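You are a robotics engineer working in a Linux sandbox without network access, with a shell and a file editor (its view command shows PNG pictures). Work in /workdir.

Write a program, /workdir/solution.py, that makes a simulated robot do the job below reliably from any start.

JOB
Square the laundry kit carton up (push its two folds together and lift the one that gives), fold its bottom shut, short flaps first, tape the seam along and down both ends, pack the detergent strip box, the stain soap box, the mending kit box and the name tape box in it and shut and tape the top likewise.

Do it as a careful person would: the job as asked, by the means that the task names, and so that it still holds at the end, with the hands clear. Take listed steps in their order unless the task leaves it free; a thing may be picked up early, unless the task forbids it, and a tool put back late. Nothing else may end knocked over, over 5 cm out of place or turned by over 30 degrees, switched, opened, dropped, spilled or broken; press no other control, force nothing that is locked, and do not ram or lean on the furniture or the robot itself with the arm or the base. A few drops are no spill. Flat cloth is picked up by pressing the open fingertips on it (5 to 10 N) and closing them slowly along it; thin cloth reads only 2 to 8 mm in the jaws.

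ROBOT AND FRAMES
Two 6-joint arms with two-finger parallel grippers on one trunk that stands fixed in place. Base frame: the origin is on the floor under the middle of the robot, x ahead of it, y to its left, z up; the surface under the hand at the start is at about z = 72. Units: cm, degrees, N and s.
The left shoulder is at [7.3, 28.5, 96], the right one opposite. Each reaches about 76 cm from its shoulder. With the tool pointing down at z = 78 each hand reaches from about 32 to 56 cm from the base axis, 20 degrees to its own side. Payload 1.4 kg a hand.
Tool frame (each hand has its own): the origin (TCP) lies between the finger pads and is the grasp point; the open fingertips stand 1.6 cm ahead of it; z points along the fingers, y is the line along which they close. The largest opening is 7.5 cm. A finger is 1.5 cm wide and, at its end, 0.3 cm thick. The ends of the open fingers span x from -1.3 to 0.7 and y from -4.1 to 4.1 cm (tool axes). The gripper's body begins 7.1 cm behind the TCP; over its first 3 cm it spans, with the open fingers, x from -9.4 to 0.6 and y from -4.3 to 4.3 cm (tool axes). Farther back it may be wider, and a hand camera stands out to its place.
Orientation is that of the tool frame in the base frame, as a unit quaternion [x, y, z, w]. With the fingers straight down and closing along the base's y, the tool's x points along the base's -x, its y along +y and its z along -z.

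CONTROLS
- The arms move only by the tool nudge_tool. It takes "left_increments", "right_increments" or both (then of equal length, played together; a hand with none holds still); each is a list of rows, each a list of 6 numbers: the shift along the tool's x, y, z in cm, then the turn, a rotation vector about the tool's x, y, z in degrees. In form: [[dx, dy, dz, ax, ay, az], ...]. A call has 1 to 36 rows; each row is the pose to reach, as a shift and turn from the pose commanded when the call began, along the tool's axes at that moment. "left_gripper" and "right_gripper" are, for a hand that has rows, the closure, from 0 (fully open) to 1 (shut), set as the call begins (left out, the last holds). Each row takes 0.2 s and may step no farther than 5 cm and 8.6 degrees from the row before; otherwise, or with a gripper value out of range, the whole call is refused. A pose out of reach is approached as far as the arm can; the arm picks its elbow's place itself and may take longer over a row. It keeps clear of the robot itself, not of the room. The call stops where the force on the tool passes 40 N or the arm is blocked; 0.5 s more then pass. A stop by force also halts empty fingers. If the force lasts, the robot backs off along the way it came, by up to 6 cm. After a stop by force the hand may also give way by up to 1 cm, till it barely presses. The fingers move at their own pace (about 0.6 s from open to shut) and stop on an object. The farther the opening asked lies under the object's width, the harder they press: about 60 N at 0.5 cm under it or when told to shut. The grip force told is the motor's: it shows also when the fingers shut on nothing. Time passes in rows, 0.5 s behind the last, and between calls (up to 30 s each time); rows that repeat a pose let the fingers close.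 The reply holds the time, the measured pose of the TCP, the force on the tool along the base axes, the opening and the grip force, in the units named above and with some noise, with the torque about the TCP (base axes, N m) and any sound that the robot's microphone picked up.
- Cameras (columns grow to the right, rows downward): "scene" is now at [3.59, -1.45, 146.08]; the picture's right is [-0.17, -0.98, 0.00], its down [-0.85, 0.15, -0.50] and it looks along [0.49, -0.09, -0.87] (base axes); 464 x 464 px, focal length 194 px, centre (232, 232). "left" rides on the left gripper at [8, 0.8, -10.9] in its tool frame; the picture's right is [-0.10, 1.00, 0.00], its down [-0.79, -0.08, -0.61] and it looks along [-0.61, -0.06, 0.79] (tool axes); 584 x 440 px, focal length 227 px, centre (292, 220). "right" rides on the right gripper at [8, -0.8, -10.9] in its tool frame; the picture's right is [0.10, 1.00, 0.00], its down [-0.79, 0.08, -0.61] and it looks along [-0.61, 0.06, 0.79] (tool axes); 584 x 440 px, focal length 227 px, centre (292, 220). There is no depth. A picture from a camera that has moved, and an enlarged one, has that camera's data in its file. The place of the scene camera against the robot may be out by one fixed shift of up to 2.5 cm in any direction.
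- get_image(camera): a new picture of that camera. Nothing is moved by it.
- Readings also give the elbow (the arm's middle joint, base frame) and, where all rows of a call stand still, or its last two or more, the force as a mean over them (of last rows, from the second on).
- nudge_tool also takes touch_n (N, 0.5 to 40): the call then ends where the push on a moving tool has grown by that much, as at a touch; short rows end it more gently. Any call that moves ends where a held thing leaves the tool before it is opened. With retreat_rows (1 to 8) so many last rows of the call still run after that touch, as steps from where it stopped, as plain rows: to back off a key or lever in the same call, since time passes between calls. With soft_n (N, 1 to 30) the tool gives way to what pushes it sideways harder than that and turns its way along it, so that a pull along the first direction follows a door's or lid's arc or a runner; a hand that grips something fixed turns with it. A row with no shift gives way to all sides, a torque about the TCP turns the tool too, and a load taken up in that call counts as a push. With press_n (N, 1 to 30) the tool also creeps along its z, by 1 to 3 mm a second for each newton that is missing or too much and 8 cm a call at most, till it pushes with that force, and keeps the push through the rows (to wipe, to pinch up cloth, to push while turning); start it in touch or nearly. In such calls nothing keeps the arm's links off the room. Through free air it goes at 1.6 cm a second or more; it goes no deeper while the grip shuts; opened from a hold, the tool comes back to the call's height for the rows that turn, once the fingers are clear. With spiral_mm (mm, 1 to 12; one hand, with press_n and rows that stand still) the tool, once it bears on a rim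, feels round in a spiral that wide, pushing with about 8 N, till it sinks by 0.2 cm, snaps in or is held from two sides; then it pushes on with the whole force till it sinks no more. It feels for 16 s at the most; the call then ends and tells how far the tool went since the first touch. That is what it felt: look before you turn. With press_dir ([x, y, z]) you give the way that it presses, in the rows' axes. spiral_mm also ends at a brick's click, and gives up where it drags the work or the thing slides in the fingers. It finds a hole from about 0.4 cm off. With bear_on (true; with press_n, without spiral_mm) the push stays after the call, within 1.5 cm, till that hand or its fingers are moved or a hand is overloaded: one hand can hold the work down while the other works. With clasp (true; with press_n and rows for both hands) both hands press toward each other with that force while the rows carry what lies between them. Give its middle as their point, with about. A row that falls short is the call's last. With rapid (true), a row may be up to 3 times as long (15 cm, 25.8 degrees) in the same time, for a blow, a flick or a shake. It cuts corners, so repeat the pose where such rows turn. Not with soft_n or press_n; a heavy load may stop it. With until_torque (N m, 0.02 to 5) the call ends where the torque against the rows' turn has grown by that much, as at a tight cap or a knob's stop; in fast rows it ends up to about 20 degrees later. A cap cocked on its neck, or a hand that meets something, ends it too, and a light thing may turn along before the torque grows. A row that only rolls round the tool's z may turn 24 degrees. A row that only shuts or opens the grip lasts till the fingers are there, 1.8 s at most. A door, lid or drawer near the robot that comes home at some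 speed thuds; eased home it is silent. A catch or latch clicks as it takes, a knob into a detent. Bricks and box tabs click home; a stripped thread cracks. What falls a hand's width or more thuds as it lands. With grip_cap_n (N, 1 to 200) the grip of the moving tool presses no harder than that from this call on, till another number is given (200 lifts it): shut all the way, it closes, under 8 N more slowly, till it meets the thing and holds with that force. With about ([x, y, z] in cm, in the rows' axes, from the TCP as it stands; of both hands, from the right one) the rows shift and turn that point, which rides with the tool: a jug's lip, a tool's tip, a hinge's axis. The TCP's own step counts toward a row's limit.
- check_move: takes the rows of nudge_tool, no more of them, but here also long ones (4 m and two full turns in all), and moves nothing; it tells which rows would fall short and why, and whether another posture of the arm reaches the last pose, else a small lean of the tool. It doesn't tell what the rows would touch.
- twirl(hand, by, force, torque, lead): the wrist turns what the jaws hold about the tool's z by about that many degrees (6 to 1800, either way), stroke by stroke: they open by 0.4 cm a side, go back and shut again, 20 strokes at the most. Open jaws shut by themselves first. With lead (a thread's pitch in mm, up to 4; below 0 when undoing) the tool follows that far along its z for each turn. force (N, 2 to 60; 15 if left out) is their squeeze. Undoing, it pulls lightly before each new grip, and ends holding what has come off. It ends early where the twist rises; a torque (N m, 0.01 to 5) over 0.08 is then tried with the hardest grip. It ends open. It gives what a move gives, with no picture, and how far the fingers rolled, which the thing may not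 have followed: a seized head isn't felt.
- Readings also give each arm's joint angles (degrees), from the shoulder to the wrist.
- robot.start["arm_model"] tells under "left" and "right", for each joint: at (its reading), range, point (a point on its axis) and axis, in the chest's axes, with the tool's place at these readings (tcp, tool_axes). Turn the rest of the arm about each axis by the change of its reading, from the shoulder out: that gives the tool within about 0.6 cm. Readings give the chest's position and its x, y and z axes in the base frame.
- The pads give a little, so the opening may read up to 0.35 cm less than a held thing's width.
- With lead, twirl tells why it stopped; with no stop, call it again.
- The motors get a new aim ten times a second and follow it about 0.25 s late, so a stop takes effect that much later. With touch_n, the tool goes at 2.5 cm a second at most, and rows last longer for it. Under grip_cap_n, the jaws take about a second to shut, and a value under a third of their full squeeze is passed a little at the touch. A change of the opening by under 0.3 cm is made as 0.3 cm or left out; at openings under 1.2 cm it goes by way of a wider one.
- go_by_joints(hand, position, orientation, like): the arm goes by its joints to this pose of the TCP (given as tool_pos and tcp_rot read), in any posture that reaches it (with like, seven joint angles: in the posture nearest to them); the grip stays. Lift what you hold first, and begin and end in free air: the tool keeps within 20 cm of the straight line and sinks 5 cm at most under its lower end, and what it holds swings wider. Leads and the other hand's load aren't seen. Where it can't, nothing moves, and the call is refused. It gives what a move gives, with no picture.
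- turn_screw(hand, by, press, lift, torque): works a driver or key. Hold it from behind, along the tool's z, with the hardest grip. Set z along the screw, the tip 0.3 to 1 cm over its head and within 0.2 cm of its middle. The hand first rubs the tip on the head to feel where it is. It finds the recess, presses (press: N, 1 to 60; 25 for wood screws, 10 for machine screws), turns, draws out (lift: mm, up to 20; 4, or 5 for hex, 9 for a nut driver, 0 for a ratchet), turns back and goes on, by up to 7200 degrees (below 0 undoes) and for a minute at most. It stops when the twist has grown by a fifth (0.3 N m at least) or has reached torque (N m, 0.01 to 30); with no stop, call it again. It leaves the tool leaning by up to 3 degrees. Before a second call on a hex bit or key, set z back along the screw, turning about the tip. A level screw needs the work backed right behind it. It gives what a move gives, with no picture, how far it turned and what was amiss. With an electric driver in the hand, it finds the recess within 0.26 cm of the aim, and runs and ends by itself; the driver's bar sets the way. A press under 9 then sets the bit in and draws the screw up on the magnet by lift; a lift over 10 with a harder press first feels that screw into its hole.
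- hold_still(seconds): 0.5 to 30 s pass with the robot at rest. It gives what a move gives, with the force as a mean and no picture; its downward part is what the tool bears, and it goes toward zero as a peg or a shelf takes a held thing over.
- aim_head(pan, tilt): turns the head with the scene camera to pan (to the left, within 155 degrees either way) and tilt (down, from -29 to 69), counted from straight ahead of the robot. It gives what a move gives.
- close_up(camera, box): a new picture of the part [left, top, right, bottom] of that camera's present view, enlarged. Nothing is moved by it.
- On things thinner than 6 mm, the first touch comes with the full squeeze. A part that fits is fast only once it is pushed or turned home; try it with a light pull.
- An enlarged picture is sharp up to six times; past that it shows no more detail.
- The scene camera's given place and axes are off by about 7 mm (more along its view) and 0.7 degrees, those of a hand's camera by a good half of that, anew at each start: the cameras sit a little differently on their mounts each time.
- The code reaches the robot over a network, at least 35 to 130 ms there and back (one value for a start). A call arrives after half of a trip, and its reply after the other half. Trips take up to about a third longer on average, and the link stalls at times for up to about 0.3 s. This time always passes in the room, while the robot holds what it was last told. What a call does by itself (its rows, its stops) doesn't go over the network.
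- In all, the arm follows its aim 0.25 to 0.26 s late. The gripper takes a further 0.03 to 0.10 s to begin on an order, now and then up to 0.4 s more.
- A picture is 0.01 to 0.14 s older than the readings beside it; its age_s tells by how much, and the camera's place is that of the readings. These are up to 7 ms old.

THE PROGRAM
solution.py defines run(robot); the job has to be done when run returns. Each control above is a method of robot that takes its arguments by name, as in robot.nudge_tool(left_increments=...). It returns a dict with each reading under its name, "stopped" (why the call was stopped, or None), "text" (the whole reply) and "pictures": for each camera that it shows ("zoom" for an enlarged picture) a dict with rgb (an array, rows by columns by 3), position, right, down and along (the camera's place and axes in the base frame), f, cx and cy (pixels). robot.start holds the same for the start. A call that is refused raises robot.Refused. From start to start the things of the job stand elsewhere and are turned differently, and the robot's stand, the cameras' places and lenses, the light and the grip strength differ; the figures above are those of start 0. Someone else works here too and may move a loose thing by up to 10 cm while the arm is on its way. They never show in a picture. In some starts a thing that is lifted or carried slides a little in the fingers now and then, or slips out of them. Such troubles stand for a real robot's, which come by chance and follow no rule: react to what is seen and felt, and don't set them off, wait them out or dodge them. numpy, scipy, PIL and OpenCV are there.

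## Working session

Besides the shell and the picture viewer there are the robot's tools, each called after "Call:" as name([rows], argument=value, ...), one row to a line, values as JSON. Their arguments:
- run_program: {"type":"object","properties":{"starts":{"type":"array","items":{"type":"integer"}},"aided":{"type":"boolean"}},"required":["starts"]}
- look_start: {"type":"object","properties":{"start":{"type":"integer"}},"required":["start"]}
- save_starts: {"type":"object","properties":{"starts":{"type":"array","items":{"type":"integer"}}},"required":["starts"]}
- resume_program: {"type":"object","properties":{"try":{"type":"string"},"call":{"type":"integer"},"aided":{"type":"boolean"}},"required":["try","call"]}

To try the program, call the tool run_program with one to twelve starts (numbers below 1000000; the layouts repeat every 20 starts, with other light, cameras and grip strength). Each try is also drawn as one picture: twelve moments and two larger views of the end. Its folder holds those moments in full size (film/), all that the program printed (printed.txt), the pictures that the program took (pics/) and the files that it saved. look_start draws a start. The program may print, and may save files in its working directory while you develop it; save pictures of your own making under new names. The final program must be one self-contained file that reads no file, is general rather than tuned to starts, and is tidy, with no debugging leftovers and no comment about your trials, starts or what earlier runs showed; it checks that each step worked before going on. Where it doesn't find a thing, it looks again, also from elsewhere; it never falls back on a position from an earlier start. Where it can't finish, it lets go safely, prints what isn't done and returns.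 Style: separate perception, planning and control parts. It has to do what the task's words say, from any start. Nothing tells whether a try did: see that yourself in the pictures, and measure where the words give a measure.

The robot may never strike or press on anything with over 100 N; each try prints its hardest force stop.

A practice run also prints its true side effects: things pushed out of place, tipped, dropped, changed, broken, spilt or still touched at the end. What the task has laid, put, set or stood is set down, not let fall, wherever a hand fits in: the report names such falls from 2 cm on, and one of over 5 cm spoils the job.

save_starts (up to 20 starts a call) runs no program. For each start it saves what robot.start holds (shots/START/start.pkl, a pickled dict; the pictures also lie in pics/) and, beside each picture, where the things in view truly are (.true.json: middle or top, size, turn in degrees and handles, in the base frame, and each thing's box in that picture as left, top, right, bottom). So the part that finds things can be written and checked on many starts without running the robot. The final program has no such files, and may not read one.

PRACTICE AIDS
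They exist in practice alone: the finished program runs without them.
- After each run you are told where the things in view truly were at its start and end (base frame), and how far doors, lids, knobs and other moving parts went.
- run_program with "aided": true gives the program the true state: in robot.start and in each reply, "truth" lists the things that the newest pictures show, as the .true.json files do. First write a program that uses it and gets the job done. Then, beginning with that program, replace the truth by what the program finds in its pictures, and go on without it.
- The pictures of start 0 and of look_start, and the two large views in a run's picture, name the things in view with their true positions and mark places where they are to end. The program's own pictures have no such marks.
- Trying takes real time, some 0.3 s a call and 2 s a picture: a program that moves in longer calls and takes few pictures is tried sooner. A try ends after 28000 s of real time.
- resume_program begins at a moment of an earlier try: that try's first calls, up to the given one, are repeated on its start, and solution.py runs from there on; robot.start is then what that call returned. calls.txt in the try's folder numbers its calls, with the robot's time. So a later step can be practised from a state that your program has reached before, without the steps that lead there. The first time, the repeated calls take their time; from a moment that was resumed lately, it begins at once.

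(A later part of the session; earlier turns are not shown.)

```bash
cd /workdir; ls; wc -l lib/*; cat mk; cat lib/a_geo.py
```

```text
cam.pkl
dev
lib
mk
mk.sh
mont.py
off.py
pics
runs
shots
solution.py
start0
t.py
t_cam.py
t_cam2.py
t_cam3.py
t_first.py
t_gun.py
t_things.py
v
  226 lib/a_geo.py
  131 lib/b_shapes.py
  290 lib/c_see.py
  131 lib/d_room.py
   57 lib/dbg.py
  156 lib/e_ctl.py
  182 lib/f_cell.py
   26 lib/x1.py
    9 lib/x2.py
 1208 total
#!/bin/bash
cd /workdir; f=""; for a in "$@"; do f="$f $(ls lib/$a*.py | head -1)"; done; cat $f > solution.py; python3 -c "import ast;ast.parse(open('solution.py').read())"
import itertools
import math
import re

import cv2
import numpy as np
from scipy.spatial.transform import Rotation

# ======================================================================================
# Geometry (cm, degrees; a pose is a 4 x 4 matrix)
# ======================================================================================

X, Y, Z = np.eye(3)


def unit(v):
    v = np.asarray(v, float)
    return v / np.linalg.norm(v, axis=-1, keepdims=True)


def sin(degrees):
    return math.sin(math.radians(degrees))


def cos(degrees):
    return math.cos(math.radians(degrees))


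def wrapped(degrees, period=360.0):
    return (degrees + period / 2) % period - period / 2


def spun(vector):
    """Rotation matrix of a rotation vector."""
    return cv2.Rodrigues(np.radians(np.asarray(vector, float)))[0]


def rot(axis, degrees):
    return spun(np.asarray(axis, float) * degrees)


def rotvec(R):
    return Rotation.from_matrix(R).as_rotvec(degrees=True)


def squared(R):
    """The rotation nearest to a matrix."""
    u, _, vt = np.linalg.svd(R)
    return u @ vt


def pose(R=None, p=(0, 0, 0)):
    T = np.eye(4)
    if R is not None:
        T[:3, :3] = R
    T[:3, 3] = p
    return T


def level(x, y, yaw, z):
    return pose(rot(Z, yaw), (x, y, z))


def heading(v):
    return math.degrees(math.atan2(v[1], v[0]))


def inv(T):
    return pose(T[:3, :3].T, -T[:3, :3].T @ T[:3, 3])


def apply(T, points):
    return np.asarray(points, float) @ T[:3, :3].T + T[:3, 3]


def shifted(T, v):
    return pose(T[:3, :3], T[:3, 3] + np.asarray(v, float))


def turned(T, axis, degrees, about):
    R, about = rot(axis, degrees), np.asarray(about, float)
    return pose(R, about - R @ about) @ T


def between(A, B, s):
    return pose(A[:3, :3] @ spun(rotvec(A[:3, :3].T @ B[:3, :3]) * s), A[:3, 3] * (1 - s) + B[:3, 3] * s)


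def gap(A, B):
    """Distance and angle between two poses."""
    turn = (np.sum(A[:3, :3] * B[:3, :3]) - 1) / 2
    return float(np.linalg.norm(A[:3, 3] - B[:3, 3])), math.degrees(math.acos(min(1.0, max(-1.0, turn))))


# ======================================================================================
# The robot's shape and kinematics
# ======================================================================================

TIP = np.array([-0.3, 0, 1.6])
OPEN = 7.5
FINGER = np.array([[-0.3, 0.2, 1.1, 0.5], [-0.5, 0.5, -1.2, 1.0], [-2.6, 0.7, -2.8, 1.0], [-0.6, 0.9, -4.2, 1.3],
                   [-5.0, 1.0, -5.0, 1.3], [-8.8, 1.1, -6.8, 1.6], [-0.6, 1.2, -6.8, 1.4]])
PALM = np.array([[-1.8, 2.2, -8.8, 2.3], [-1.8, -2.2, -8.8, 2.3], [-7.0, 2.2, -8.8, 2.3], [-7.0, -2.2, -8.8, 2.3],
                 [-4.4, 0, -12.5, 3.2], [-4.4, 0, -17.0, 3.6], [1.5, 0, -12.5, 1.2], [5.0, 0, -12.5, 1.2],
                 [9.0, 0, -12.3, 2.1]])
FINGER_ENDS = 8
HAND_BALLS = 2 * len(FINGER) + len(PALM)


def hand_balls(opening):
    """Balls (x, y, z, radius) that fill the hand, the fingers' ends first."""
    finger = FINGER + [0, opening / 2, 0, 0]
    return np.vstack([np.stack([finger, finger * [1, -1, 1, 1]], 1).reshape(-1, 4), PALM])


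def limbs(balls):
    """An arm's balls in convex groups; the first three are what its own camera sees of it."""
    return [balls[0:14:2], balls[1:14:2], balls[14:20], balls[20:23], balls[[19, 23, 24, 25]], balls[25:30], balls[29:32]]


def placed(T, balls):
    centres = balls[:, :3] @ np.swapaxes(T[..., :3, :3], -1, -2) + T[..., None, :3, 3]
    return np.concatenate([centres, np.broadcast_to(balls[:, 3:], centres.shape[:-1] + (1,))], -1)


def tool_down(yaw=0.0, lean=0.0, tilt=0.0):
    """Tool axes pointing down, the fingers leant forward and tilted to the left, then turned by yaw."""
    return rot(Z, yaw) @ rot(X, tilt) @ rot(Y, 180 - lean)


def tip_at(R, p, tip=TIP):
    return pose(R, np.asarray(p, float) - R @ tip)


class Kinematics:
    """One arm in the base frame: yaw, three pitches, wrist yaw and roll. Takes arrays of postures and poses."""
    USED = [0, 1, 3, 4, 5, 6]
    STRAIGHT = np.array([0.0, 0.0, 90.0, 0.0, 90.0, 0.0])
    STIFFNESS = np.array([3.5, 4.5, 4.5, 0.28, 0.27, 0.13])  # N m per degree

    def __init__(self, model, chest):
        self.range = np.array(model['range'])[self.USED]
        self.anchor(np.array(model['at'])[self.USED], np.array(model['point'])[self.USED] + chest,
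                    unit([model['axis'][i] for i in self.USED]),
                    pose(squared(np.array(model['tool_axes']).T), np.array(model['tcp']) + chest))
        self.anchor(self.STRAIGHT, *self.chain(self.STRAIGHT))
        p, a = self.points, self.axes
        self.base, self.shoulder = p[0, :2], np.array([p[1, 0] - p[0, 0], p[1, 2]])
        self.upper, self.fore = (np.linalg.norm((p[i + 1] - p[i])[::2]) for i in (1, 2))
        self.fore_rise = math.atan2(p[3, 2] - p[2, 2], p[3, 0] - p[2, 0])
        self.wrist = p[4, 0] - p[3, 0]
        self.wrist_in_tool = apply(inv(self.home), [p[4, 0], p[3, 1], p[3, 2]])
        self.signs = np.sign([a[0, 2], a[4, 2], a[5, 0]])
        shoulder, elbow, wrist = (np.array([p[i, 0], p[0, 1], p[i, 2]]) for i in (1, 2, 3))
        root = np.array([elbow[0], elbow[1], wrist[2]])
        self.links = [(3, np.array([[*(wrist + self.wrist * X + 5.5 * Z), 3.6], [*(wrist + 2 * X + 2 * Z), 3.8]])),
                      (2, np.array([[*(wrist + (root - wrist) * s), r]
                                    for s, r in ((0, 4.0), (0.25, 3.6), (0.5, 3.6), (0.75, 3.8), (1, 4.5))])),
                      (1, np.array([[*elbow, 5.0], [*((elbow + shoulder) / 2), 4.0]]))]

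    def anchor(self, at, points, axes, home):
        self.at, self.points, self.axes, self.home = at, points, axes, home
        self.skew = np.array([np.cross(np.eye(3), axis) for axis in axes])

    def motions(self, q):
        """How each link has moved from the anchor posture."""
        a = np.radians(np.asarray(q, float) - self.at)[..., None, None]
        R = np.eye(3) + np.sin(a) * self.skew + (1 - np.cos(a)) * (self.skew @ self.skew)
        M = np.zeros(R.shape[:-2] + (4, 4))
        M[..., :3, :3], M[..., :3, 3], M[..., 3, 3] = R, self.points - (R @ self.points[..., None])[..., 0], 1
        for i in range(1, 6):
            M[..., i, :, :] = M[..., i - 1, :, :] @ M[..., i, :, :]
        return M

    def chain(self, q):
        """A point on each joint's axis, the axes and the tool's pose in one posture."""
        M = self.motions(q)
        points = (M[:, :3, :3] @ self.points[..., None])[..., 0] + M[:, :3, 3]
        return points, (M[:, :3, :3] @ self.axes[..., None])[..., 0], M[5] @ self.home

    def forward(self, q):
        return self.motions(q)[..., 5, :, :] @ self.home

    def solve(self, T):
        """Joint angles (elbow up, limits ignored); not a number where a pose is out of reach."""
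        T = np.asarray(T, float)
        w = T[..., :3, :3] @ self.wrist_in_tool + T[..., :3, 3]
        dx, dy = w[..., 0] - self.base[0], w[..., 1] - self.base[1]
        yaw = np.arctan2(dy, dx)
        c, s = np.cos(yaw), np.sin(yaw)
        (xa, xb, xc), (za, zb, zc) = ((c * T[..., 0, i] + s * T[..., 1, i], c * T[..., 1, i] - s * T[..., 0, i],
                                       T[..., 2, i]) for i in (0, 2))
        pitch, side = np.arctan2(-zc, za), np.arcsin(np.clip(zb, -1, 1))
        cp, sp = np.cos(pitch), np.sin(pitch)
        roll = np.arctan2(xb * np.cos(side) - (xa * cp - xc * sp) * np.sin(side), -(xa * sp + xc * cp))
        r, h = np.hypot(dx, dy) - self.wrist * cp - self.shoulder[0], w[..., 2] + self.wrist * sp - self.shoulder[1]
        d = np.hypot(r, h)
        with np.errstate(invalid='ignore'):
            lift = np.arctan2(h, r) + np.arccos((self.upper ** 2 + d * d - self.fore ** 2) / (2 * self.upper * d))
            lift = (lift + np.pi / 2) % (2 * np.pi) - np.pi / 2
            shoulder = np.pi / 2 - lift
            elbow = self.fore_rise - np.arctan2(h - self.upper * np.sin(lift), r - self.upper * np.cos(lift)) - shoulder
            bend = (pitch - shoulder - elbow + np.pi) % (2 * np.pi) - np.pi
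        a, b, c = self.signs
        return self.STRAIGHT + np.degrees(np.stack([a * yaw, shoulder, elbow, bend, b * side, c * roll], -1))

    def margin(self, q):
        """Degrees left to the nearest joint limit or to the stretched elbow."""
        left = np.minimum(np.minimum(q - self.range[:, 0], self.range[:, 1] - q).min(-1), (q[..., 2] - 18) / 1.2)
        return np.nan_to_num(left, nan=-180.0)

    def balls(self, q, opening=0.0, load=None):
        """Balls that fill the hand, the arm and what it holds."""
        M = self.motions(np.nan_to_num(q))
        tool = M[..., 5, :, :] @ self.home
        parts = [placed(tool, hand_balls(opening))] + [placed(M[..., i, :, :], balls) for i, balls in self.links]
        return np.concatenate(parts + ([] if load is None else [placed(tool, load)]), -2)

    def straining(self, T, force, point=TIP):
        """The pose to command so that the soft arm stands at T and pushes with a force at a point of the tool."""
        q = self.solve(T)
        if np.isnan(q).any():
            return T
        points, axes, tool = self.chain(q)
        torques = np.cross(axes, apply(T, point) - points) @ np.asarray(force, float) / 100
        return self.forward(q + torques / self.STIFFNESS) @ inv(tool) @ T
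```

```bash
cd /workdir; cat lib/b_shapes.py
```

```text
# ======================================================================================
# The things of the job, as models made of boxes
# ======================================================================================

BOARD_Z = 72.9
HALF = np.array([11.36, 7.86])    # half the carton's outer length and width
PLY, WALL, FLAP = 0.18, 5.05, 7.7  # half the card's thickness, half a wall's height, a flap's length
CORNERS = np.array(list(itertools.product((-1, 1), repeat=3)))


class Shape:
    """A thing with named parameters, the first three of which are its place and turn on the board."""
    COLOURS = ()
    SPACING = 1.2

    def __init__(self, x, y, yaw, **others):
        self.values = dict(x=x, y=y, yaw=yaw, **others)

    def __getitem__(self, name):
        return self.values[name]

    def changed(self, **values):
        twin = object.__new__(type(self))
        twin.__dict__.update(self.__dict__, values={**self.values, **values})
        return twin

    @property
    def foot(self):
        return level(self['x'], self['y'], self['yaw'], BOARD_Z)

    def parts(self):
        """The poses and half sizes of its boxes."""
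        raise NotImplementedError

    def rings(self):
        """Round outlines: (part, height over the part's middle, radius)."""
        return []

    def bounds(self):
        """The pose and half sizes of an upright box round it."""
        T, half = self.parts()
        corners = apply(inv(self.foot), ((CORNERS * half[:, None]) @ np.swapaxes(T[:, :3, :3], 1, 2) + T[:, None, :3, 3]))
        low, high = corners.min((0, 1)), corners.max((0, 1))
        return self.foot @ pose(p=(low + high) / 2), (high - low) / 2


class Board(Shape):
    """The black face of the work board; x points away from the robot."""
    COLOURS = ('dark',)
    SPACING = 2.5

    def parts(self):
        return (self.foot @ pose(p=[0, 0, -0.01]))[None], np.array([[16.5, 43.5, 0.01]])


class Carton(Shape):
    """The carton. Its own x runs along the seams and its z along the tube, from the lower flaps to the upper ones.

    `stance` is 'lying' (on a long wall), 'stilts' (on its open lower flaps) or 'upright' (on the shut ones).
    `spread` is the angle between its walls; a flap's angle is 0 when open and 90 when shut."""
    COLOURS = ('card',)
    UPPER, LOWER = ('short+', 'long+', 'short-', 'long-'), ('foot short+', 'foot long+', 'foot short-', 'foot long-')

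    def __init__(self, x, y, yaw, stance, **angles):
        super().__init__(x, y, yaw, **{'spread': 90.0, **dict.fromkeys(self.UPPER + self.LOWER, 0.0), **angles})
        self.stance = stance

    @property
    def frame(self):
        if self.stance == 'lying':
            return self.foot @ pose(rot(X, 90), [0, 0, 7.5 * sin(self['spread']) + 2 * PLY])
        return shifted(self.foot, Z * (WALL + (FLAP if self.stance == 'stilts' else PLY)))

    @property
    def rim(self):
        """The height of the upper long flaps' hinges over the board."""
        return self.frame[2, 3] + WALL - BOARD_Z

    def parts(self):
        c, s = cos(self['spread']), sin(self['spread'])
        middle = np.array([[11, 0, 0], [-7.5 * c, 7.5 * s, 0], [-11, 0, 0], [7.5 * c, -7.5 * s, 0]])
        out = np.array([[s, c, 0], [0, 1, 0], [-s, -c, 0], [0, -1, 0]])
        along, middle, up = np.cross(out, Z), middle + PLY * out, np.tile(Z, (4, 1))
        T = np.tile(np.eye(4), (3, 4, 1, 1))
        T[0, :, :3] = np.stack([along, out, up, middle], -1)
        for i, (names, end) in enumerate(((self.UPPER, 1), (self.LOWER, -1)), 1):
            angle = np.radians([self[name] for name in names])[:, None]
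            way = end * up * np.cos(angle) - out * np.sin(angle)
            hinge = middle + end * up * np.array([[WALL - 0.4], [WALL]] * 2)
            T[i, :, :3] = np.stack([along, np.cross(way, along), way, hinge + way * FLAP / 2], -1)
        half = [[7.6, PLY, WALL], [11.1, PLY, WALL]] * 2 + [[7.2, PLY, FLAP / 2], [10.7, PLY, FLAP / 2]] * 4
        return self.frame @ T.reshape(-1, 4, 4), np.array(half)


class Packet(Shape):
    """One of the small boxes; x runs along it."""
    SPACING = 0.6
    KINDS = {'detergent strip box': ((12.0, 5.5, 2.8), 'teal'), 'stain soap box': ((8.5, 5.2, 3.0), 'yellow'),
             'mending kit box': ((8.0, 5.0, 2.2), 'red'), 'name tape box': ((9.0, 3.4, 2.4), 'blue')}

    def __init__(self, x, y, yaw, name, floor=0.0):
        super().__init__(x, y, yaw, floor=floor)
        self.name, self.half, self.COLOURS = name, np.array(self.KINDS[name][0]) / 2, self.KINDS[name][1:]

    @property
    def middle(self):
        return shifted(self.foot, Z * (self['floor'] + self.half[2]))

    def parts(self):
        return self.middle[None], self.half[None]


class Gun(Shape):
    """The tape gun on its side. The origin is under the roll's middle and x points from the handle to the roller."""
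    COLOURS = ('red', 'amber')
    SPACING = 0.8
    MIDDLE = 2.9
    ROLLER = np.array([11.0, -6.0, MIDDLE])
    HANDLE = np.array([-12.1, -2.45, MIDDLE])
    BALLS = np.array([[-17.5, -2.45, 2.9, 1.9], [-14, -2.45, 2.9, 1.9], [-10.5, -2.45, 2.9, 1.9], [-6, -3.5, 1, 2.2],
                      [11, -6, 1.5, 1.6], [11, -6, 4.3, 1.6], [5, -4, 1.2, 2.5], [5, -4, 4.3, 2.0], [9.5, -3, 2.9, 2]] +
                     [[3 * cos(a), 3 * sin(a), 2.9, 3.4] for a in range(0, 360, 60)])

    def parts(self):
        T = np.array([self.foot @ pose(p=self.HANDLE), self.foot @ pose(p=[0, 0, self.MIDDLE])])
        return T, np.array([[6.4, 1.2, 1.6], [3.9, 3.9, 2.4]])

    def rings(self):
        return [(1, 2.45, 5.5), (1, 2.5, 3.7)]
```

```bash
cd /workdir; cat lib/c_see.py
```

```text
# ======================================================================================
# Perception: pictures, and models fitted to their edges
# ======================================================================================

def band(value, low, high, soft):
    return np.clip(np.minimum(value - low, high - value) / soft + 0.5, 0, 1)


def camera_pose(picture):
    return pose(squared(np.column_stack([picture['right'], picture['down'], picture['along']])), picture['position'])


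def hidden(eye, points, T, half):
    """Which points lie behind one of some boxes, seen from the eye."""
    origin = (eye - T[:, :3, 3])[:, None] @ T[:, :3, :3]
    way = unit(points - eye) @ T[:, :3, :3] + 1e-9
    a, b = (0.03 - half[:, None] - origin) / way, (half[:, None] - 0.03 - origin) / way
    enter, leave = np.minimum(a, b).max(-1), np.maximum(a, b).min(-1)
    return ((enter < leave) & (enter > 0) & (enter < np.linalg.norm(points - eye, axis=-1) - 0.25)).any(0)


class View:
    """A picture with its camera; `robot` lists clusters of balls that may hide things."""
    TURNS = 16

    def __init__(self, picture, robot=(), T=None):
        self.rgb = np.ascontiguousarray(picture['rgb'], dtype=np.uint8)
        self.T = camera_pose(picture) if T is None else T
        self.f, self.centre = picture['f'], np.array([picture['cx'], picture['cy']]) - 0.5
        self.size = np.array(self.rgb.shape[1::-1])
        self.tone = cv2.GaussianBlur(np.log(self.rgb.astype(np.float32) + 40), (0, 0), 0.7)
        grid = np.stack(np.meshgrid(*(np.arange(1.5, n, 4) for n in self.size)), -1)
        covered = hidden(self.T[:3, 3], self.T[:3, 3] + 500 * self.rays(grid.reshape(-1, 2)), PLATFORM.T[None], PLATFORM.half[None])
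        self.clear = cv2.resize((~covered).reshape(grid.shape[:2]).astype(np.uint8), self.rgb.shape[1::-1])
        for balls in robot:
            self.blot(balls)
        self.clear = cv2.erode(self.clear, np.ones((7, 7), np.uint8), borderValue=0)
        self.doubt = np.array([0.2, 0.2, 0.2, 0.4, 0.4, 0.4])
        self.coupling = None
        self.cache = {}

    def blot(self, balls):
        ring = np.array([[cos(a), sin(a), 0] for a in range(0, 360, 30)])
        p = apply(inv(self.T), balls[:, :3])
        ahead = p[:, 2] > 1.5
        if ahead.any():
            p = (p[ahead, None] + ring * balls[ahead, 3, None, None] * 1.1).reshape(-1, 3)
            pixels = np.clip(p[:, :2] / p[:, 2:] * self.f + self.centre, -4000, 4000)
            cv2.fillConvexPoly(self.clear, cv2.convexHull(pixels.astype(np.int32)), 0)

    def project(self, points, T=None):
        p = apply(inv(self.T if T is None else T), points)
        return p[..., :2] / np.maximum(p[..., 2:], 1e-3) * self.f + self.centre

    def look_up(self, image, pixels, *layer):
        u = np.clip(np.rint(pixels), 0, self.size - 1).astype(int)
        return image[(*layer, u[..., 1], u[..., 0])]

    def rays(self, pixels):
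        d = (np.asarray(pixels, float) - self.centre) / self.f
        return unit(np.concatenate([d, np.ones(d.shape[:-1] + (1,))], -1)) @ self.T[:3, :3].T

    def shows(self, points):
        """Which points are in the picture and not behind the robot."""
        return self.look_up(self.clear, self.project(points)) > 0

    def scale(self, point):
        """Pixels per cm at a point."""
        return self.f / max(np.linalg.norm(np.asarray(point) - self.T[:3, 3]), 5.0)

    def colour(self, names):
        """For each pixel, how well it has one of the named colours (0 to 1)."""
        if 'hsv' not in self.cache:
            rgb = cv2.GaussianBlur(self.rgb.astype(np.float32), (0, 0), 0.8) + 1
            top = rgb.max(-1)
            grey = rgb[(rgb.min(-1) > 0.75 * top) & (top > 35) & (top < 245)]
            if len(grey) > 500:
                rgb /= np.median(grey / grey.mean(1, keepdims=True), 0)
            self.cache['hsv'] = cv2.split(cv2.cvtColor(rgb / 255, cv2.COLOR_RGB2HSV))
        hue, sat, val = self.cache['hsv']
        for name in names:
            if name not in self.cache:
                (h0, h1), sats, vals = PALETTE[name]
                self.cache[name] = (band((hue - h0 + 20) % 360 - 20, 0, h1 - h0, 5) if h1 > h0 else 1) * \
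                    band(sat, *sats, 0.08) * band(val, *vals, 0.06)
        return np.max([self.cache[name] for name in names], 0)

    def evidence(self, colours, reach):
        """Maps, one for each way that an outline's outside can face, of an edge within `reach` pixels that has
        the colours on its inside; the last map is that of the colours."""
        key = (colours, reach)
        if key not in self.cache:
            if 'edges' not in self.cache:
                gx, gy = (cv2.Sobel(self.tone, cv2.CV_32F, i, 1 - i, scale=0.125) for i in (1, 0))
                xx, yy, xy = (gx * gx).sum(-1), (gy * gy).sum(-1), (gx * gy).sum(-1)
                size = np.sqrt((xx - yy) ** 2 + 4 * xy * xy) + 1e-9
                self.cache['edges'] = np.clip((np.sqrt(size) - 0.012) / 0.05, 0, 1), (xx - yy) / size, 2 * xy / size
            strength, c2, s2 = self.cache['edges']
            inside, maps = self.colour(colours), []
            disc = cv2.getStructuringElement(cv2.MORPH_ELLIPSE, (2 * reach + 1,) * 2)
            for angle in np.arange(self.TURNS) * 360 / self.TURNS:
                fitting = np.clip((c2 * cos(2 * angle) + s2 * sin(2 * angle) - 0.6) / 0.25, 0, 1)
                behind = np.roll(inside, (round(3 * sin(angle)), round(3 * cos(angle))), (0, 1))
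                edges = cv2.blur((strength * fitting * behind).astype(np.float32), (3, 3))
                maps.append(cv2.blur(cv2.dilate(np.minimum(1.5 * edges, 1), disc), (reach | 1,) * 2))
            self.cache[key] = np.array(maps + [inside], np.float32)
        return self.cache[key]

    def edges(self, pixels, normals, reach):
        """How far along each normal the nearest clear edge lies, and how clear it is."""
        steps = np.arange(-reach - 2, reach + 3, dtype=np.float32)
        across = pixels[:, None] + normals[:, None] * steps[:, None]
        profile = 0
        for side in (-2.5, -1.2, 0, 1.2, 2.5):
            grid = (across + side * normals[:, None, ::-1] * [1, -1]).astype(np.float32)
            profile = profile + cv2.remap(self.tone, grid, None, cv2.INTER_LINEAR, borderMode=cv2.BORDER_REPLICATE) / 5
        slope = np.linalg.norm(profile[:, 2:] - profile[:, :-2], axis=-1) / 2
        a, b, c = slope[:, :-2], slope[:, 1:-1], slope[:, 2:]
        clear = np.clip(b - 0.008, 0, None) / (b + 0.04) * ((b >= a) & (b > c))
        best = np.arange(len(pixels)), np.argmax(clear * np.exp(-(steps[2:-2] / reach) ** 2), 1)
        fine = (a[best] - c[best]) / (2 * np.minimum(a[best] + c[best] - 2 * b[best], -1e-6))
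        return steps[2:-2][best[1]] + np.clip(fine, -0.5, 0.5), clear[best]


PALETTE = {'dark': ((0, 0), (-1, 0.3), (-1, 0.52)),
           'card': ((22, 48), (0.27, 0.8), (0.1, 2)),
           'amber': ((20, 44), (0.62, 2), (0.12, 2)),
           'red': ((340, 372), (0.3, 2), (0.15, 2)),
           'yellow': ((45, 66), (0.5, 2), (0.15, 2)),
           'teal': ((165, 198), (0.35, 2), (0.1, 2)),
           'blue': ((208, 240), (0.35, 2), (0.12, 2))}

BOX_EDGES = [(axis, (axis + 1) % 3, (axis + 2) % 3, a, b) for axis in range(3) for a in (-1, 1) for b in (-1, 1)]


class Outline:
    """Points on the edges and faces of a shape that a view shows; they ride on the shape's parts."""

    def __init__(self, shape, view, others=(), spacing=1.0, whole=False):
        T, half = shape.parts()
        eye, step = view.T[:3, 3], shape.SPACING * spacing
        rings, edges, faces = shape.rings(), [], []
        for i in set(range(len(T))) - {ring[0] for ring in rings}:
            local, h = apply(inv(T[i]), eye), half[i]
            for k, m, n, a, b in BOX_EDGES:
                facing = int(a * local[m] > h[m]) + int(b * local[n] > h[n])
                if h[k] > 0.5 and (facing == 1 or (facing == 2 and min(h[m], h[n]) > 0.5)):
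                    count = max(1, round(2 * h[k] / step))
                    rows = np.zeros((count, 10))
                    rows[:, 1 + k] = (np.arange(count) + 0.5) / count * 2 * (h[k] - 0.2) - (h[k] - 0.2)
                    rows[:, 0], rows[:, 1 + m], rows[:, 1 + n], rows[:, 4 + k] = i, a * h[m], b * h[n], 1
                    rows[:, 7 + m], rows[:, 7 + n] = a * h[m], b * h[n]
                    edges.append(rows)
            k = int(np.argmin(h))
            grid = np.array([[a, b] for a in (-0.7, 0, 0.7) for b in (-0.7, 0, 0.7)])
            faces.append(np.column_stack([np.full(9, i), np.insert(grid, k, np.sign(local[k]), 1) * h]))
        for i, height, radius in rings:
            angles = np.linspace(0, 360, round(6.3 * radius / step), endpoint=False)
            edges.append([[i, radius * cos(a), radius * sin(a), height, -sin(a), cos(a), 0, cos(a), sin(a), 0] for a in angles])
        hiding = [np.concatenate(each) for each in zip((T, half), *(other.parts() for other in others))]

        def visible(rows):
            points = self.on(T, rows)
            return rows[~hidden(eye, points, *hiding) & (whole | view.shows(points))]

        self.edge, self.face = visible(np.vstack(edges)), visible(np.vstack(faces))
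        self.points, self.inner = self.on(T, self.edge), self.on(T, self.face)
        turn = T[self.edge[:, 0].astype(int), :3, :3]
        self.along, self.out = ((turn @ self.edge[:, k:k + 3, None])[..., 0] for k in (4, 7))
        self.pixels = view.project(self.points)
        self.normals = self.facing(view, self.points, self.along, unit(self.out))

    @staticmethod
    def on(T, rows):
        T = T[rows[:, 0].astype(int)]
        return (T[:, :3, :3] @ rows[:, 1:4, None])[..., 0] + T[:, :3, 3]

    @staticmethod
    def facing(view, points, along, out):
        pixels = view.project(points)
        normals = unit((view.project(points + 0.1 * along) - pixels + 1e-9)[..., ::-1] * [1, -1])
        return normals * np.where(((view.project(points + 0.1 * out) - pixels) * normals).sum(-1, keepdims=True) < 0, -1, 1)


def agreement(shape, views, within, shifts=np.zeros((1, 3)), others=(), spacing=1.5, parts=None):
    """For each shift of a shape, the evidence summed over its visible points, and their number."""
    total, count = np.zeros(len(shifts)), np.zeros(len(shifts))
    for view in views:
        line = Outline(shape, view, others, spacing, whole=True)
        reach = int(np.clip(2 ** round(math.log2(within * view.scale(shape.foot[:3, 3]))), 1, 16))
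        maps = view.evidence(shape.COLOURS, reach)
        turn = np.rint(np.arctan2(line.normals[:, 1], line.normals[:, 0]) * View.TURNS / (2 * np.pi)).astype(int) % View.TURNS
        layers, points = np.concatenate([turn, np.full(len(line.inner), View.TURNS)]), np.vstack([line.points, line.inner])
        if parts is not None:
            chosen = np.isin(np.concatenate([line.edge[:, 0], line.face[:, 0]]), parts)
            layers, points = layers[chosen], points[chosen]
        pixels = view.project(points + shifts[:, None])
        seen = view.look_up(view.clear, pixels)
        total += (view.look_up(maps, pixels, layers) * seen).sum(1)
        count += seen.sum(1)
    return total, count


def quality(shape, views, within=0.25, others=(), parts=None):
    """The mean evidence for a shape where it stands."""
    total, count = agreement(shape, views, within, others=others, spacing=1.0, parts=parts)
    return float(total[0] / (count[0] + 8))


def search(shape, views, span, turn, step, within=None, others=(), keep=1):
    """The likeliest places for a shape within `span` cm (along its own x and y) and `turn` degrees of where it is."""
    axes = [np.linspace(-s, s, 2 * math.ceil(s / step) + 1) for s in np.broadcast_to(span, 2)]
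    shifts = np.stack([*np.meshgrid(*axes), np.zeros((len(axes[1]), len(axes[0])))], -1).reshape(-1, 3) @ shape.foot[:3, :3].T
    radius = np.linalg.norm(shape.bounds()[1][:2])
    yaws = shape['yaw'] + np.linspace(-turn, turn, 2 * math.ceil(math.radians(turn) * radius / step / 1.5) + 1)
    merit = []
    for yaw in yaws:
        total, count = agreement(shape.changed(yaw=yaw), views, within or 0.7 * step, shifts, others, 2.0)
        merit.append(total - 0.35 * count)
    merit, found = np.array(merit), []
    for _ in range(keep):
        i, j = np.unravel_index(np.argmax(merit), merit.shape)
        found.append(shape.changed(x=shape['x'] + shifts[j, 0], y=shape['y'] + shifts[j, 1], yaw=yaws[i]))
        near = np.hypot(np.radians(yaws - yaws[i])[:, None] * radius / 1.5, np.linalg.norm(shifts - shifts[j], axis=1))
        merit[near < 2.5 * step] = -np.inf
    return found


def corrected(T, error):
    """A camera's pose after a shift and a turn, both along the base's axes."""
    return pose(spun(error[3:]) @ T[:3, :3], T[:3, 3] + error[:3])


def refine(shapes, doubts, views, reaches=(8, 6, 4, 3, 2), others=(), common=(), errors=None):
    """Fit shapes to the edges in the views, each camera giving way within its doubt.

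    `doubts` names each shape's free parameters with their spreads. `common` holds the spreads of errors that act on
    the cameras through their `coupling`. Returns the shapes, those errors and each camera's whole error."""
    free = [(i, name, spread) for i, doubt in enumerate(doubts) for name, spread in doubt.items()]
    spreads = np.concatenate([[spread for *_, spread in free], common] + [view.doubt for view in views])
    shared, n = slice(len(free), len(free) + len(common)), len(spreads)
    maps = np.zeros((len(views), 6, n))
    for v, view in enumerate(views):
        maps[v, :, shared.stop + 6 * v:shared.stop + 6 * v + 6] = np.eye(6)
        if len(common):
            maps[v, :, shared] = view.coupling
    change, given = np.zeros(n), [view.T for view in views]
    if errors is not None:
        change[shared.stop:] = np.ravel(errors)

    def moved():
        now = [shape.changed() for shape in shapes]
        for (i, name, _), amount in zip(free, change):
            now[i].values[name] += amount
        return now

    for reach in reaches:
        now = moved()
        nudged = [now[i].changed(**{name: now[i][name] + 0.05}).parts()[0] for i, name, _ in free]
        rows, offsets, weights = [np.zeros((0, n))], [[]], [[]]
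        for view, T, to_camera in zip(views, given, maps):
            view.T = corrected(T, to_camera @ change)
            for i, shape in enumerate(now):
                line = Outline(shape, view, [*now[:i], *now[i + 1:], *others])
                if not len(line.points):
                    continue

                def slope(points):
                    return ((view.project(points) - line.pixels) * line.normals).sum(-1) / 0.05

                turns = np.cross(math.radians(0.05) * np.eye(3)[:, None], line.points - view.T[:3, 3])
                J = np.vstack([slope(line.points - 0.05 * np.eye(3)[:, None]), slope(line.points - turns)]).T @ to_camera
                for k in range(len(free)):
                    if free[k][0] == i:
                        J[:, k] = slope(Outline.on(nudged[k], line.edge))
                offset, clear = view.edges(line.pixels, line.normals, reach)
                own = view.look_up(view.colour(shape.COLOURS), line.pixels + line.normals * (offset[:, None] - 2.5))
                rows.append(J)
                offsets.append(offset)
                weights.append(clear * (0.15 + 0.85 * own))
            view.T = T
        J, offset, weight, step = np.vstack(rows), np.concatenate(offsets), np.concatenate(weights), np.zeros(n)
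        for scale in (1.0, 0.6, 0.35, 0.3):
            width = max(scale * reach, 0.8)
            w = weight / (1 + ((offset - J @ step) / width) ** 2) ** 2 / (2 + width * width)
            step = np.linalg.solve((J.T * w) @ J + np.diag(spreads ** -2.0), (J.T * w) @ offset - change / spreads ** 2)
        change += step
    return moved(), change[shared], maps @ change
```

```bash
cd /workdir; cat lib/d_room.py lib/e_ctl.py
```

```text
# ======================================================================================
# Planning: free space and routes
# ======================================================================================

class Block:
    """An obstacle: a box with a pose and half sizes."""

    def __init__(self, T, half):
        self.T, self.back, self.half = T, inv(T), np.asarray(half, float)

    def distance(self, balls):
        d = np.abs(apply(self.back, balls[..., :3])) - self.half
        outside = np.sqrt((np.maximum(d, 0) ** 2).sum(-1))
        return (outside + np.minimum(d.max(-1), 0) - balls[..., 3]).min(-1)


class Cluster:
    """An obstacle made of balls."""

    def __init__(self, balls):
        self.balls = balls

    def distance(self, balls):
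        p, q = balls[..., :3], self.balls[:, :3]
        d = np.sqrt(np.maximum((p * p).sum(-1)[..., None] + (q * q).sum(-1) - 2 * p @ q.T, 0))
        return ((d - self.balls[:, 3]).min(-1) - balls[..., 3]).min(-1)


def apart(a, b):
    """The least distance between two sets of balls, posture by posture."""
    d = np.linalg.norm(a[..., :, None, :3] - b[..., None, :, :3], axis=-1)
    return (d - a[..., :, None, 3] - b[..., None, :, 3]).min((-1, -2))


PLATFORM = Block(pose(p=[3.25, 0, 86.9]), [12.5, 42.0, 3.0])
MAST = Block(pose(p=[0, 0, 120]), [4, 4, 31])


def fences(board, margin=0.0):
    """The arms stay over the board: clear of the walls off its ends and of what stands behind it."""
    slope = pose(rot(Y, 17), [19.5, 0, 0]) @ pose(p=[20, 0, 10])
    return [Block(board @ pose(p=[0, 106, 30]), [150, 50 + margin, 100]), Block(board @ pose(p=[0, -106, 30]), [150, 50 + margin, 100]),
            Block(board @ slope, [20, 34, 18])]


def room(kin, q, opening=0.0, avoid=(), touch=(), load=None):
    """For postures, the least of: cm to any obstacle, and fifths of the degrees to a joint limit.

    The fingers' ends and the load may meet the board and what is named in `touch`."""
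    balls = kin.balls(q, opening, load)
    bulk = balls[..., FINGER_ENDS:balls.shape[-2] - (0 if load is None else len(load)), :]
    least = np.minimum(kin.margin(q) / 5, (bulk[..., 2] - bulk[..., 3]).min(-1) - BOARD_Z + 1)
    for obstacle in (PLATFORM, MAST, *avoid):
        least = np.minimum(least, obstacle.distance(balls))
    for obstacle in touch:
        least = np.minimum(least, obstacle.distance(bulk) + 1)
    return least


def route(kin, start, goal, opening, avoid, load=None, wanted=3.0):
    """Postures through which an arm gets from start to goal in straight lines of its joints, and the room left."""
    ends = room(kin, np.array([start, goal]), opening, avoid, load=load)
    reach = np.array([0.7, 0.6, 0.5, 0.35, 0.35, 0.2])

    def rate(ways, steps):
        s = np.linspace(0, 1, steps + 1)[1:, None]
        q = np.concatenate([ways[:, i, None] * (1 - s) + ways[:, i + 1, None] * s for i in range(ways.shape[1] - 1)], 1)
        away = [np.linalg.norm((q - end) * reach, axis=-1) for end in (start, goal)]
        needed = np.minimum(wanted, np.minimum(*(e - 0.3 + 0.25 * np.maximum(d - 3, 0) for e, d in zip(ends, away))))
        lack = (needed - room(kin, q, opening, avoid, load=load)).max(1)
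        return lack, np.linalg.norm(np.diff(ways, axis=1) * reach, axis=-1).sum(1)

    best = np.array([start, goal])
    lack = rate(best[None], 30)[0][0]
    chance = np.random.default_rng(0)
    for spread in (0.5, 1.0, 1.0, 1.6):
        if lack <= 0:
            break
        near = np.array([start * 0.85 + goal * 0.15, start * 0.15 + goal * 0.85]) if len(best) == 2 else best[1:3]
        shake = (chance.normal(size=(70, 1, 6)) + chance.normal(size=(70, 2, 6)) * 0.6) * [14, 16, 16, 20, 14, 22]
        vias = np.clip(near + shake * spread, kin.range[:, 0] + 16, kin.range[:, 1] - 16)
        ways = np.concatenate([np.broadcast_to(start, (70, 1, 6)), vias, np.broadcast_to(goal, (70, 1, 6))], 1)
        lacks, lengths = rate(ways, 10)
        i = np.argmin(np.maximum(lacks, 0) * 60 + lengths)
        if lacks[i] < lack:
            best, lack = ways[i], lacks[i]
    return best, wanted - max(lack, 0)


def choose(kin, options, poses_of, opening=0.0, avoid=(), touch=(), load=None, enough=4.0):
    """Options (cost, choice) with their merit and postures, best first; merit is the room left less the cost."""
    q = kin.solve(np.array([poses_of(choice) for _, choice in options]))
    merit = np.full(len(options), -99.0)
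    able = kin.margin(q).min(1) > -10
    if able.any():
        merit[able] = np.minimum(room(kin, q[able], opening, avoid, touch, load).min(1), enough)
    order = np.argsort(np.array([cost for cost, _ in options]) - merit)
    return [(merit[i] - options[i][0], merit[i], options[i][1], q[i]) for i in order]


def choose_pair(kins, ranked, opening=0.0, keep=14):
    """Of both hands' ranked options, the two that leave the most room, also to each other."""
    heads = [[(merit, left, choice, kin.balls(q, opening)) for merit, left, choice, q in options[:keep]]
             for kin, options in zip(kins, ranked)]
    pairs = []
    for a, b in itertools.product(*heads):
        free = apart(a[3], b[3]).min() - 0.5
        pairs.append((min(a[0], b[0], free) + 0.2 * (a[0] + b[0]), min(a[1], b[1], free), a[2], b[2]))
    return max(pairs, key=lambda pair: pair[0])[1:]


def vantages(kin, mount, lens, points, avoid, near=22.0, far=42.0, steep=60.0):
    """Postures from which a hand's camera sees some points, and how good each is; `lens` is a view of that camera."""
    chance, n = np.random.default_rng(1), 9000
    azimuth, roll = chance.uniform(0, 2 * np.pi, (2, n, 1))
    rise, distance = np.radians(chance.uniform(30, 89, (n, 1))), chance.uniform(near, far, (n, 1))
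    ray = np.hstack([np.cos(azimuth) * np.cos(rise), np.sin(azimuth) * np.cos(rise), -np.sin(rise)])
    side = unit(np.cross(ray, Z))
    side = side * np.cos(roll) + np.cross(ray, side) * np.sin(roll)
    T = np.tile(np.eye(4), (n, 1, 1))
    T[:, :3, :3] = np.stack([np.cross(side, ray), side, ray], -1) @ Rotation.from_rotvec(Y * chance.uniform(0.2, 0.45, (n, 1))).as_matrix()
    T[:, :3, 3] = points.mean(0) - ray * distance - T[:, :3, :3] @ mount[:3, 3]
    q = kin.solve(T)
    able = np.flatnonzero(kin.margin(q) > 10)
    able = able[room(kin, q[able], OPEN, avoid) > 2] if len(able) else able
    seen = np.array([np.mean(lens.look_up(lens.clear, lens.project(points, eye)) *
                             ~hidden(eye[:3, 3], points, PLATFORM.T[None], PLATFORM.half[None] + 1)) for eye in T[able] @ mount])
    merit = 10 * seen - 0.05 * np.abs(np.degrees(rise[able, 0]) - steep) - 0.04 * distance[able, 0]
    return q[able], merit + (np.minimum(room(kin, q[able], OPEN, avoid), 4.5) if len(able) else 0)


# ======================================================================================
# Control
# ======================================================================================

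class Failed(Exception):
    """A step could not be done."""


class Arm:
    """One arm's state. Its poses are the true ones: `offsets` is what its joints stand off their readings."""

    def __init__(self, side, start):
        self.side, self.way = side, 1 if side == 'left' else -1
        self.kin = Kinematics(start['arm_model'][side], np.array(start['chest position']))
        self.offsets, self.load = np.zeros(6), None
        self.read(start)
        self.aim = self.pose.copy()
        self.mount = inv(self.pose) @ camera_pose(start['pictures'][side])

    def offset(self, T, sign):
        q = self.kin.solve(T)
        moved = self.kin.forward(np.nan_to_num(q) + sign * self.offsets)
        return np.where(np.isnan(q).any(-1)[..., None, None], T, moved)

    def calibrate(self, offsets, mount):
        aim, now = self.offset(np.array([self.aim, self.pose]), -1)
        self.kin.range = self.kin.range + offsets[:, None]
        self.offsets, self.q, self.mount = self.offsets + offsets, self.q + offsets, self.mount @ mount
        self.aim, self.pose = self.offset(np.array([aim, now]), 1)

    def read(self, reply):
        s = self.side
        self.pose = self.offset(pose(Rotation.from_quat(reply[s + '_tcp_rot']).as_matrix(), reply[s + '_tool_pos']), 1)
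        self.force = np.array(reply[s + '_wrist_force'], float)
        self.width = reply[s + '_width']
        self.q = np.array(reply[s + '_joint angles'])[Kinematics.USED] + self.offsets

    @property
    def tip(self):
        return apply(self.pose, TIP)

    def balls(self):
        return self.kin.balls(self.q, self.width, self.load)


class Rig:
    """The robot, commanded by absolute poses."""

    def __init__(self, robot):
        self.robot = robot
        self.left, self.right = Arm('left', robot.start), Arm('right', robot.start)
        self.arms = {'left': self.left, 'right': self.right}
        self.reply = robot.start
        self.heard = []

    def other(self, side):
        return self.right if side == 'left' else self.left

    def call(self, name, **arguments):
        reply = getattr(self.robot, name)(**arguments)
        if 'left_tool_pos' in reply:
            self.reply = reply
            for arm in self.arms.values():
                arm.read(reply)
        if reply.get('heard'):
            self.heard.append(str(reply['heard']))
        return reply

    def settle(self, side):
        """Tell an arm its aim afresh, so that the steps that follow count from a known pose."""
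        arm = self.arms[side]
        told = arm.offset(arm.aim, -1)
        self.call('go_by_joints', hand=side, position=told[:3, 3].tolist(),
                  orientation=Rotation.from_matrix(told[:3, :3]).as_quat().tolist(), like=self.reply[side + '_joint angles'])

    def wait(self, seconds):
        self.call('hold_still', seconds=seconds)

    def move(self, left=None, right=None, speed=15.0, spin=35.0, grip=None, hold=0, **options):
        """Run the hands through their waypoints together; returns why it stopped early, or None."""
        paths = {side: [self.arms[side].aim] + (list(way) if isinstance(way, list) else [way])
                 for side, way in (('left', left), ('right', right)) if way is not None}
        legs = max(len(path) for path in paths.values())
        paths = {side: path + [path[-1]] * (legs - len(path)) for side, path in paths.items()}
        rows = {side: [] for side in paths}
        for i in range(1, legs):
            gaps = [gap(path[i - 1], path[i]) for path in paths.values()]
            n = max(1, math.ceil(max(max(d / min(0.2 * speed, 4.5), a / min(0.2 * spin, 8.0)) for d, a in gaps) - 1e-6))
            for side, path in paths.items():
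                rows[side] += [between(path[i - 1], path[i], (k + 1) / n) for k in range(n)]
        rows = {side: way + [way[-1]] * hold for side, way in rows.items()}
        total = len(next(iter(rows.values())))
        size = math.ceil(total / math.ceil(total / 36))
        for first in range(0, total, size):
            why = self.play({side: way[first:first + size] for side, way in rows.items()}, grip or {}, options)
            if why:
                return why
        return None

    def play(self, rows, grip, options):
        arguments = dict(options)
        for side, way in rows.items():
            told = self.arms[side].offset(np.array([self.arms[side].aim] + way), -1)
            steps = inv(told[0]) @ told[1:]
            arguments[side + '_increments'] = np.hstack([steps[:, :3, 3], rotvec(steps[:, :3, :3])]).round(3).tolist()
            if side in grip:
                arguments[side + '_gripper'] = float(np.clip(1 - grip[side] / OPEN, 0, 1))
        reply = self.call('nudge_tool', **arguments)
        short = [key for key in reply if 'out of reach' in key]
        for side, way in rows.items():
            arm = self.arms[side]
            if any(side in key for key in short):
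                arm.aim = arm.pose.copy()
            elif reply['stopped']:
                arm.aim = self.aim_after_stop(arm, [arm.aim] + way, reply['stopped'])
            else:
                arm.aim = way[-1]
        return reply['stopped'] or (str(reply[short[0]]) if short else None)

    @staticmethod
    def aim_after_stop(arm, rows, why):
        """After a touch the command lies on the rows, as far along as the tool got; else it lies at the tool."""
        if "on the row's line" not in why:
            return arm.pose.copy()
        last = min(int(re.search(r'row (\d+)', why).group(1)), len(rows) - 1)
        near = [between(rows[i], rows[i + 1], s) for i in range(max(0, last - 4), last) for s in np.linspace(0, 1, 21)]
        return min(near, key=lambda T: np.hypot(*np.multiply(gap(T, arm.pose), (1, 0.1))))

    def servo(self, left=None, right=None, tries=3, within=0.3, limit=22.0, sideways=False, **options):
        """Bring the soft arms to poses by adding their present lag to the command; True when they got there."""
        goals = {side: T for side, T in (('left', left), ('right', right)) if T is not None}
        for _ in range(tries):
            aims = {}
            for side, T in goals.items():
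                arm = self.arms[side]
                lag = arm.aim[:3, 3] - arm.pose[:3, 3]
                if sideways:
                    lag[2] = np.clip(lag[2], -0.8, 1.2)
                aims[side] = pose(arm.aim[:3, :3] @ arm.pose[:3, :3].T @ T[:3, :3], T[:3, 3] + lag)
            if self.move(**aims, **options):
                return False
            misses = [self.arms[side].tip - apply(T, TIP) for side, T in goals.items()]
            if max(np.linalg.norm(miss[:2] if sideways else miss) for miss in misses) < within:
                return True
            if max(np.linalg.norm(self.arms[side].force) for side in goals) > limit:
                break
        return False

    def follow(self, side, postures, goal, **options):
        """Move one arm along straight lines of its joints to a pose."""
        kin, way = self.arms[side].kin, []
        for a, b in zip(postures, postures[1:]):
            way += list(kin.forward(np.linspace(a, b, int(np.abs(b - a).max() / 5.5) + 2)[1:]))
        return self.move(**{side: way[:-1] + [goal]}, **{'speed': 22, 'spin': 42, **options})
```

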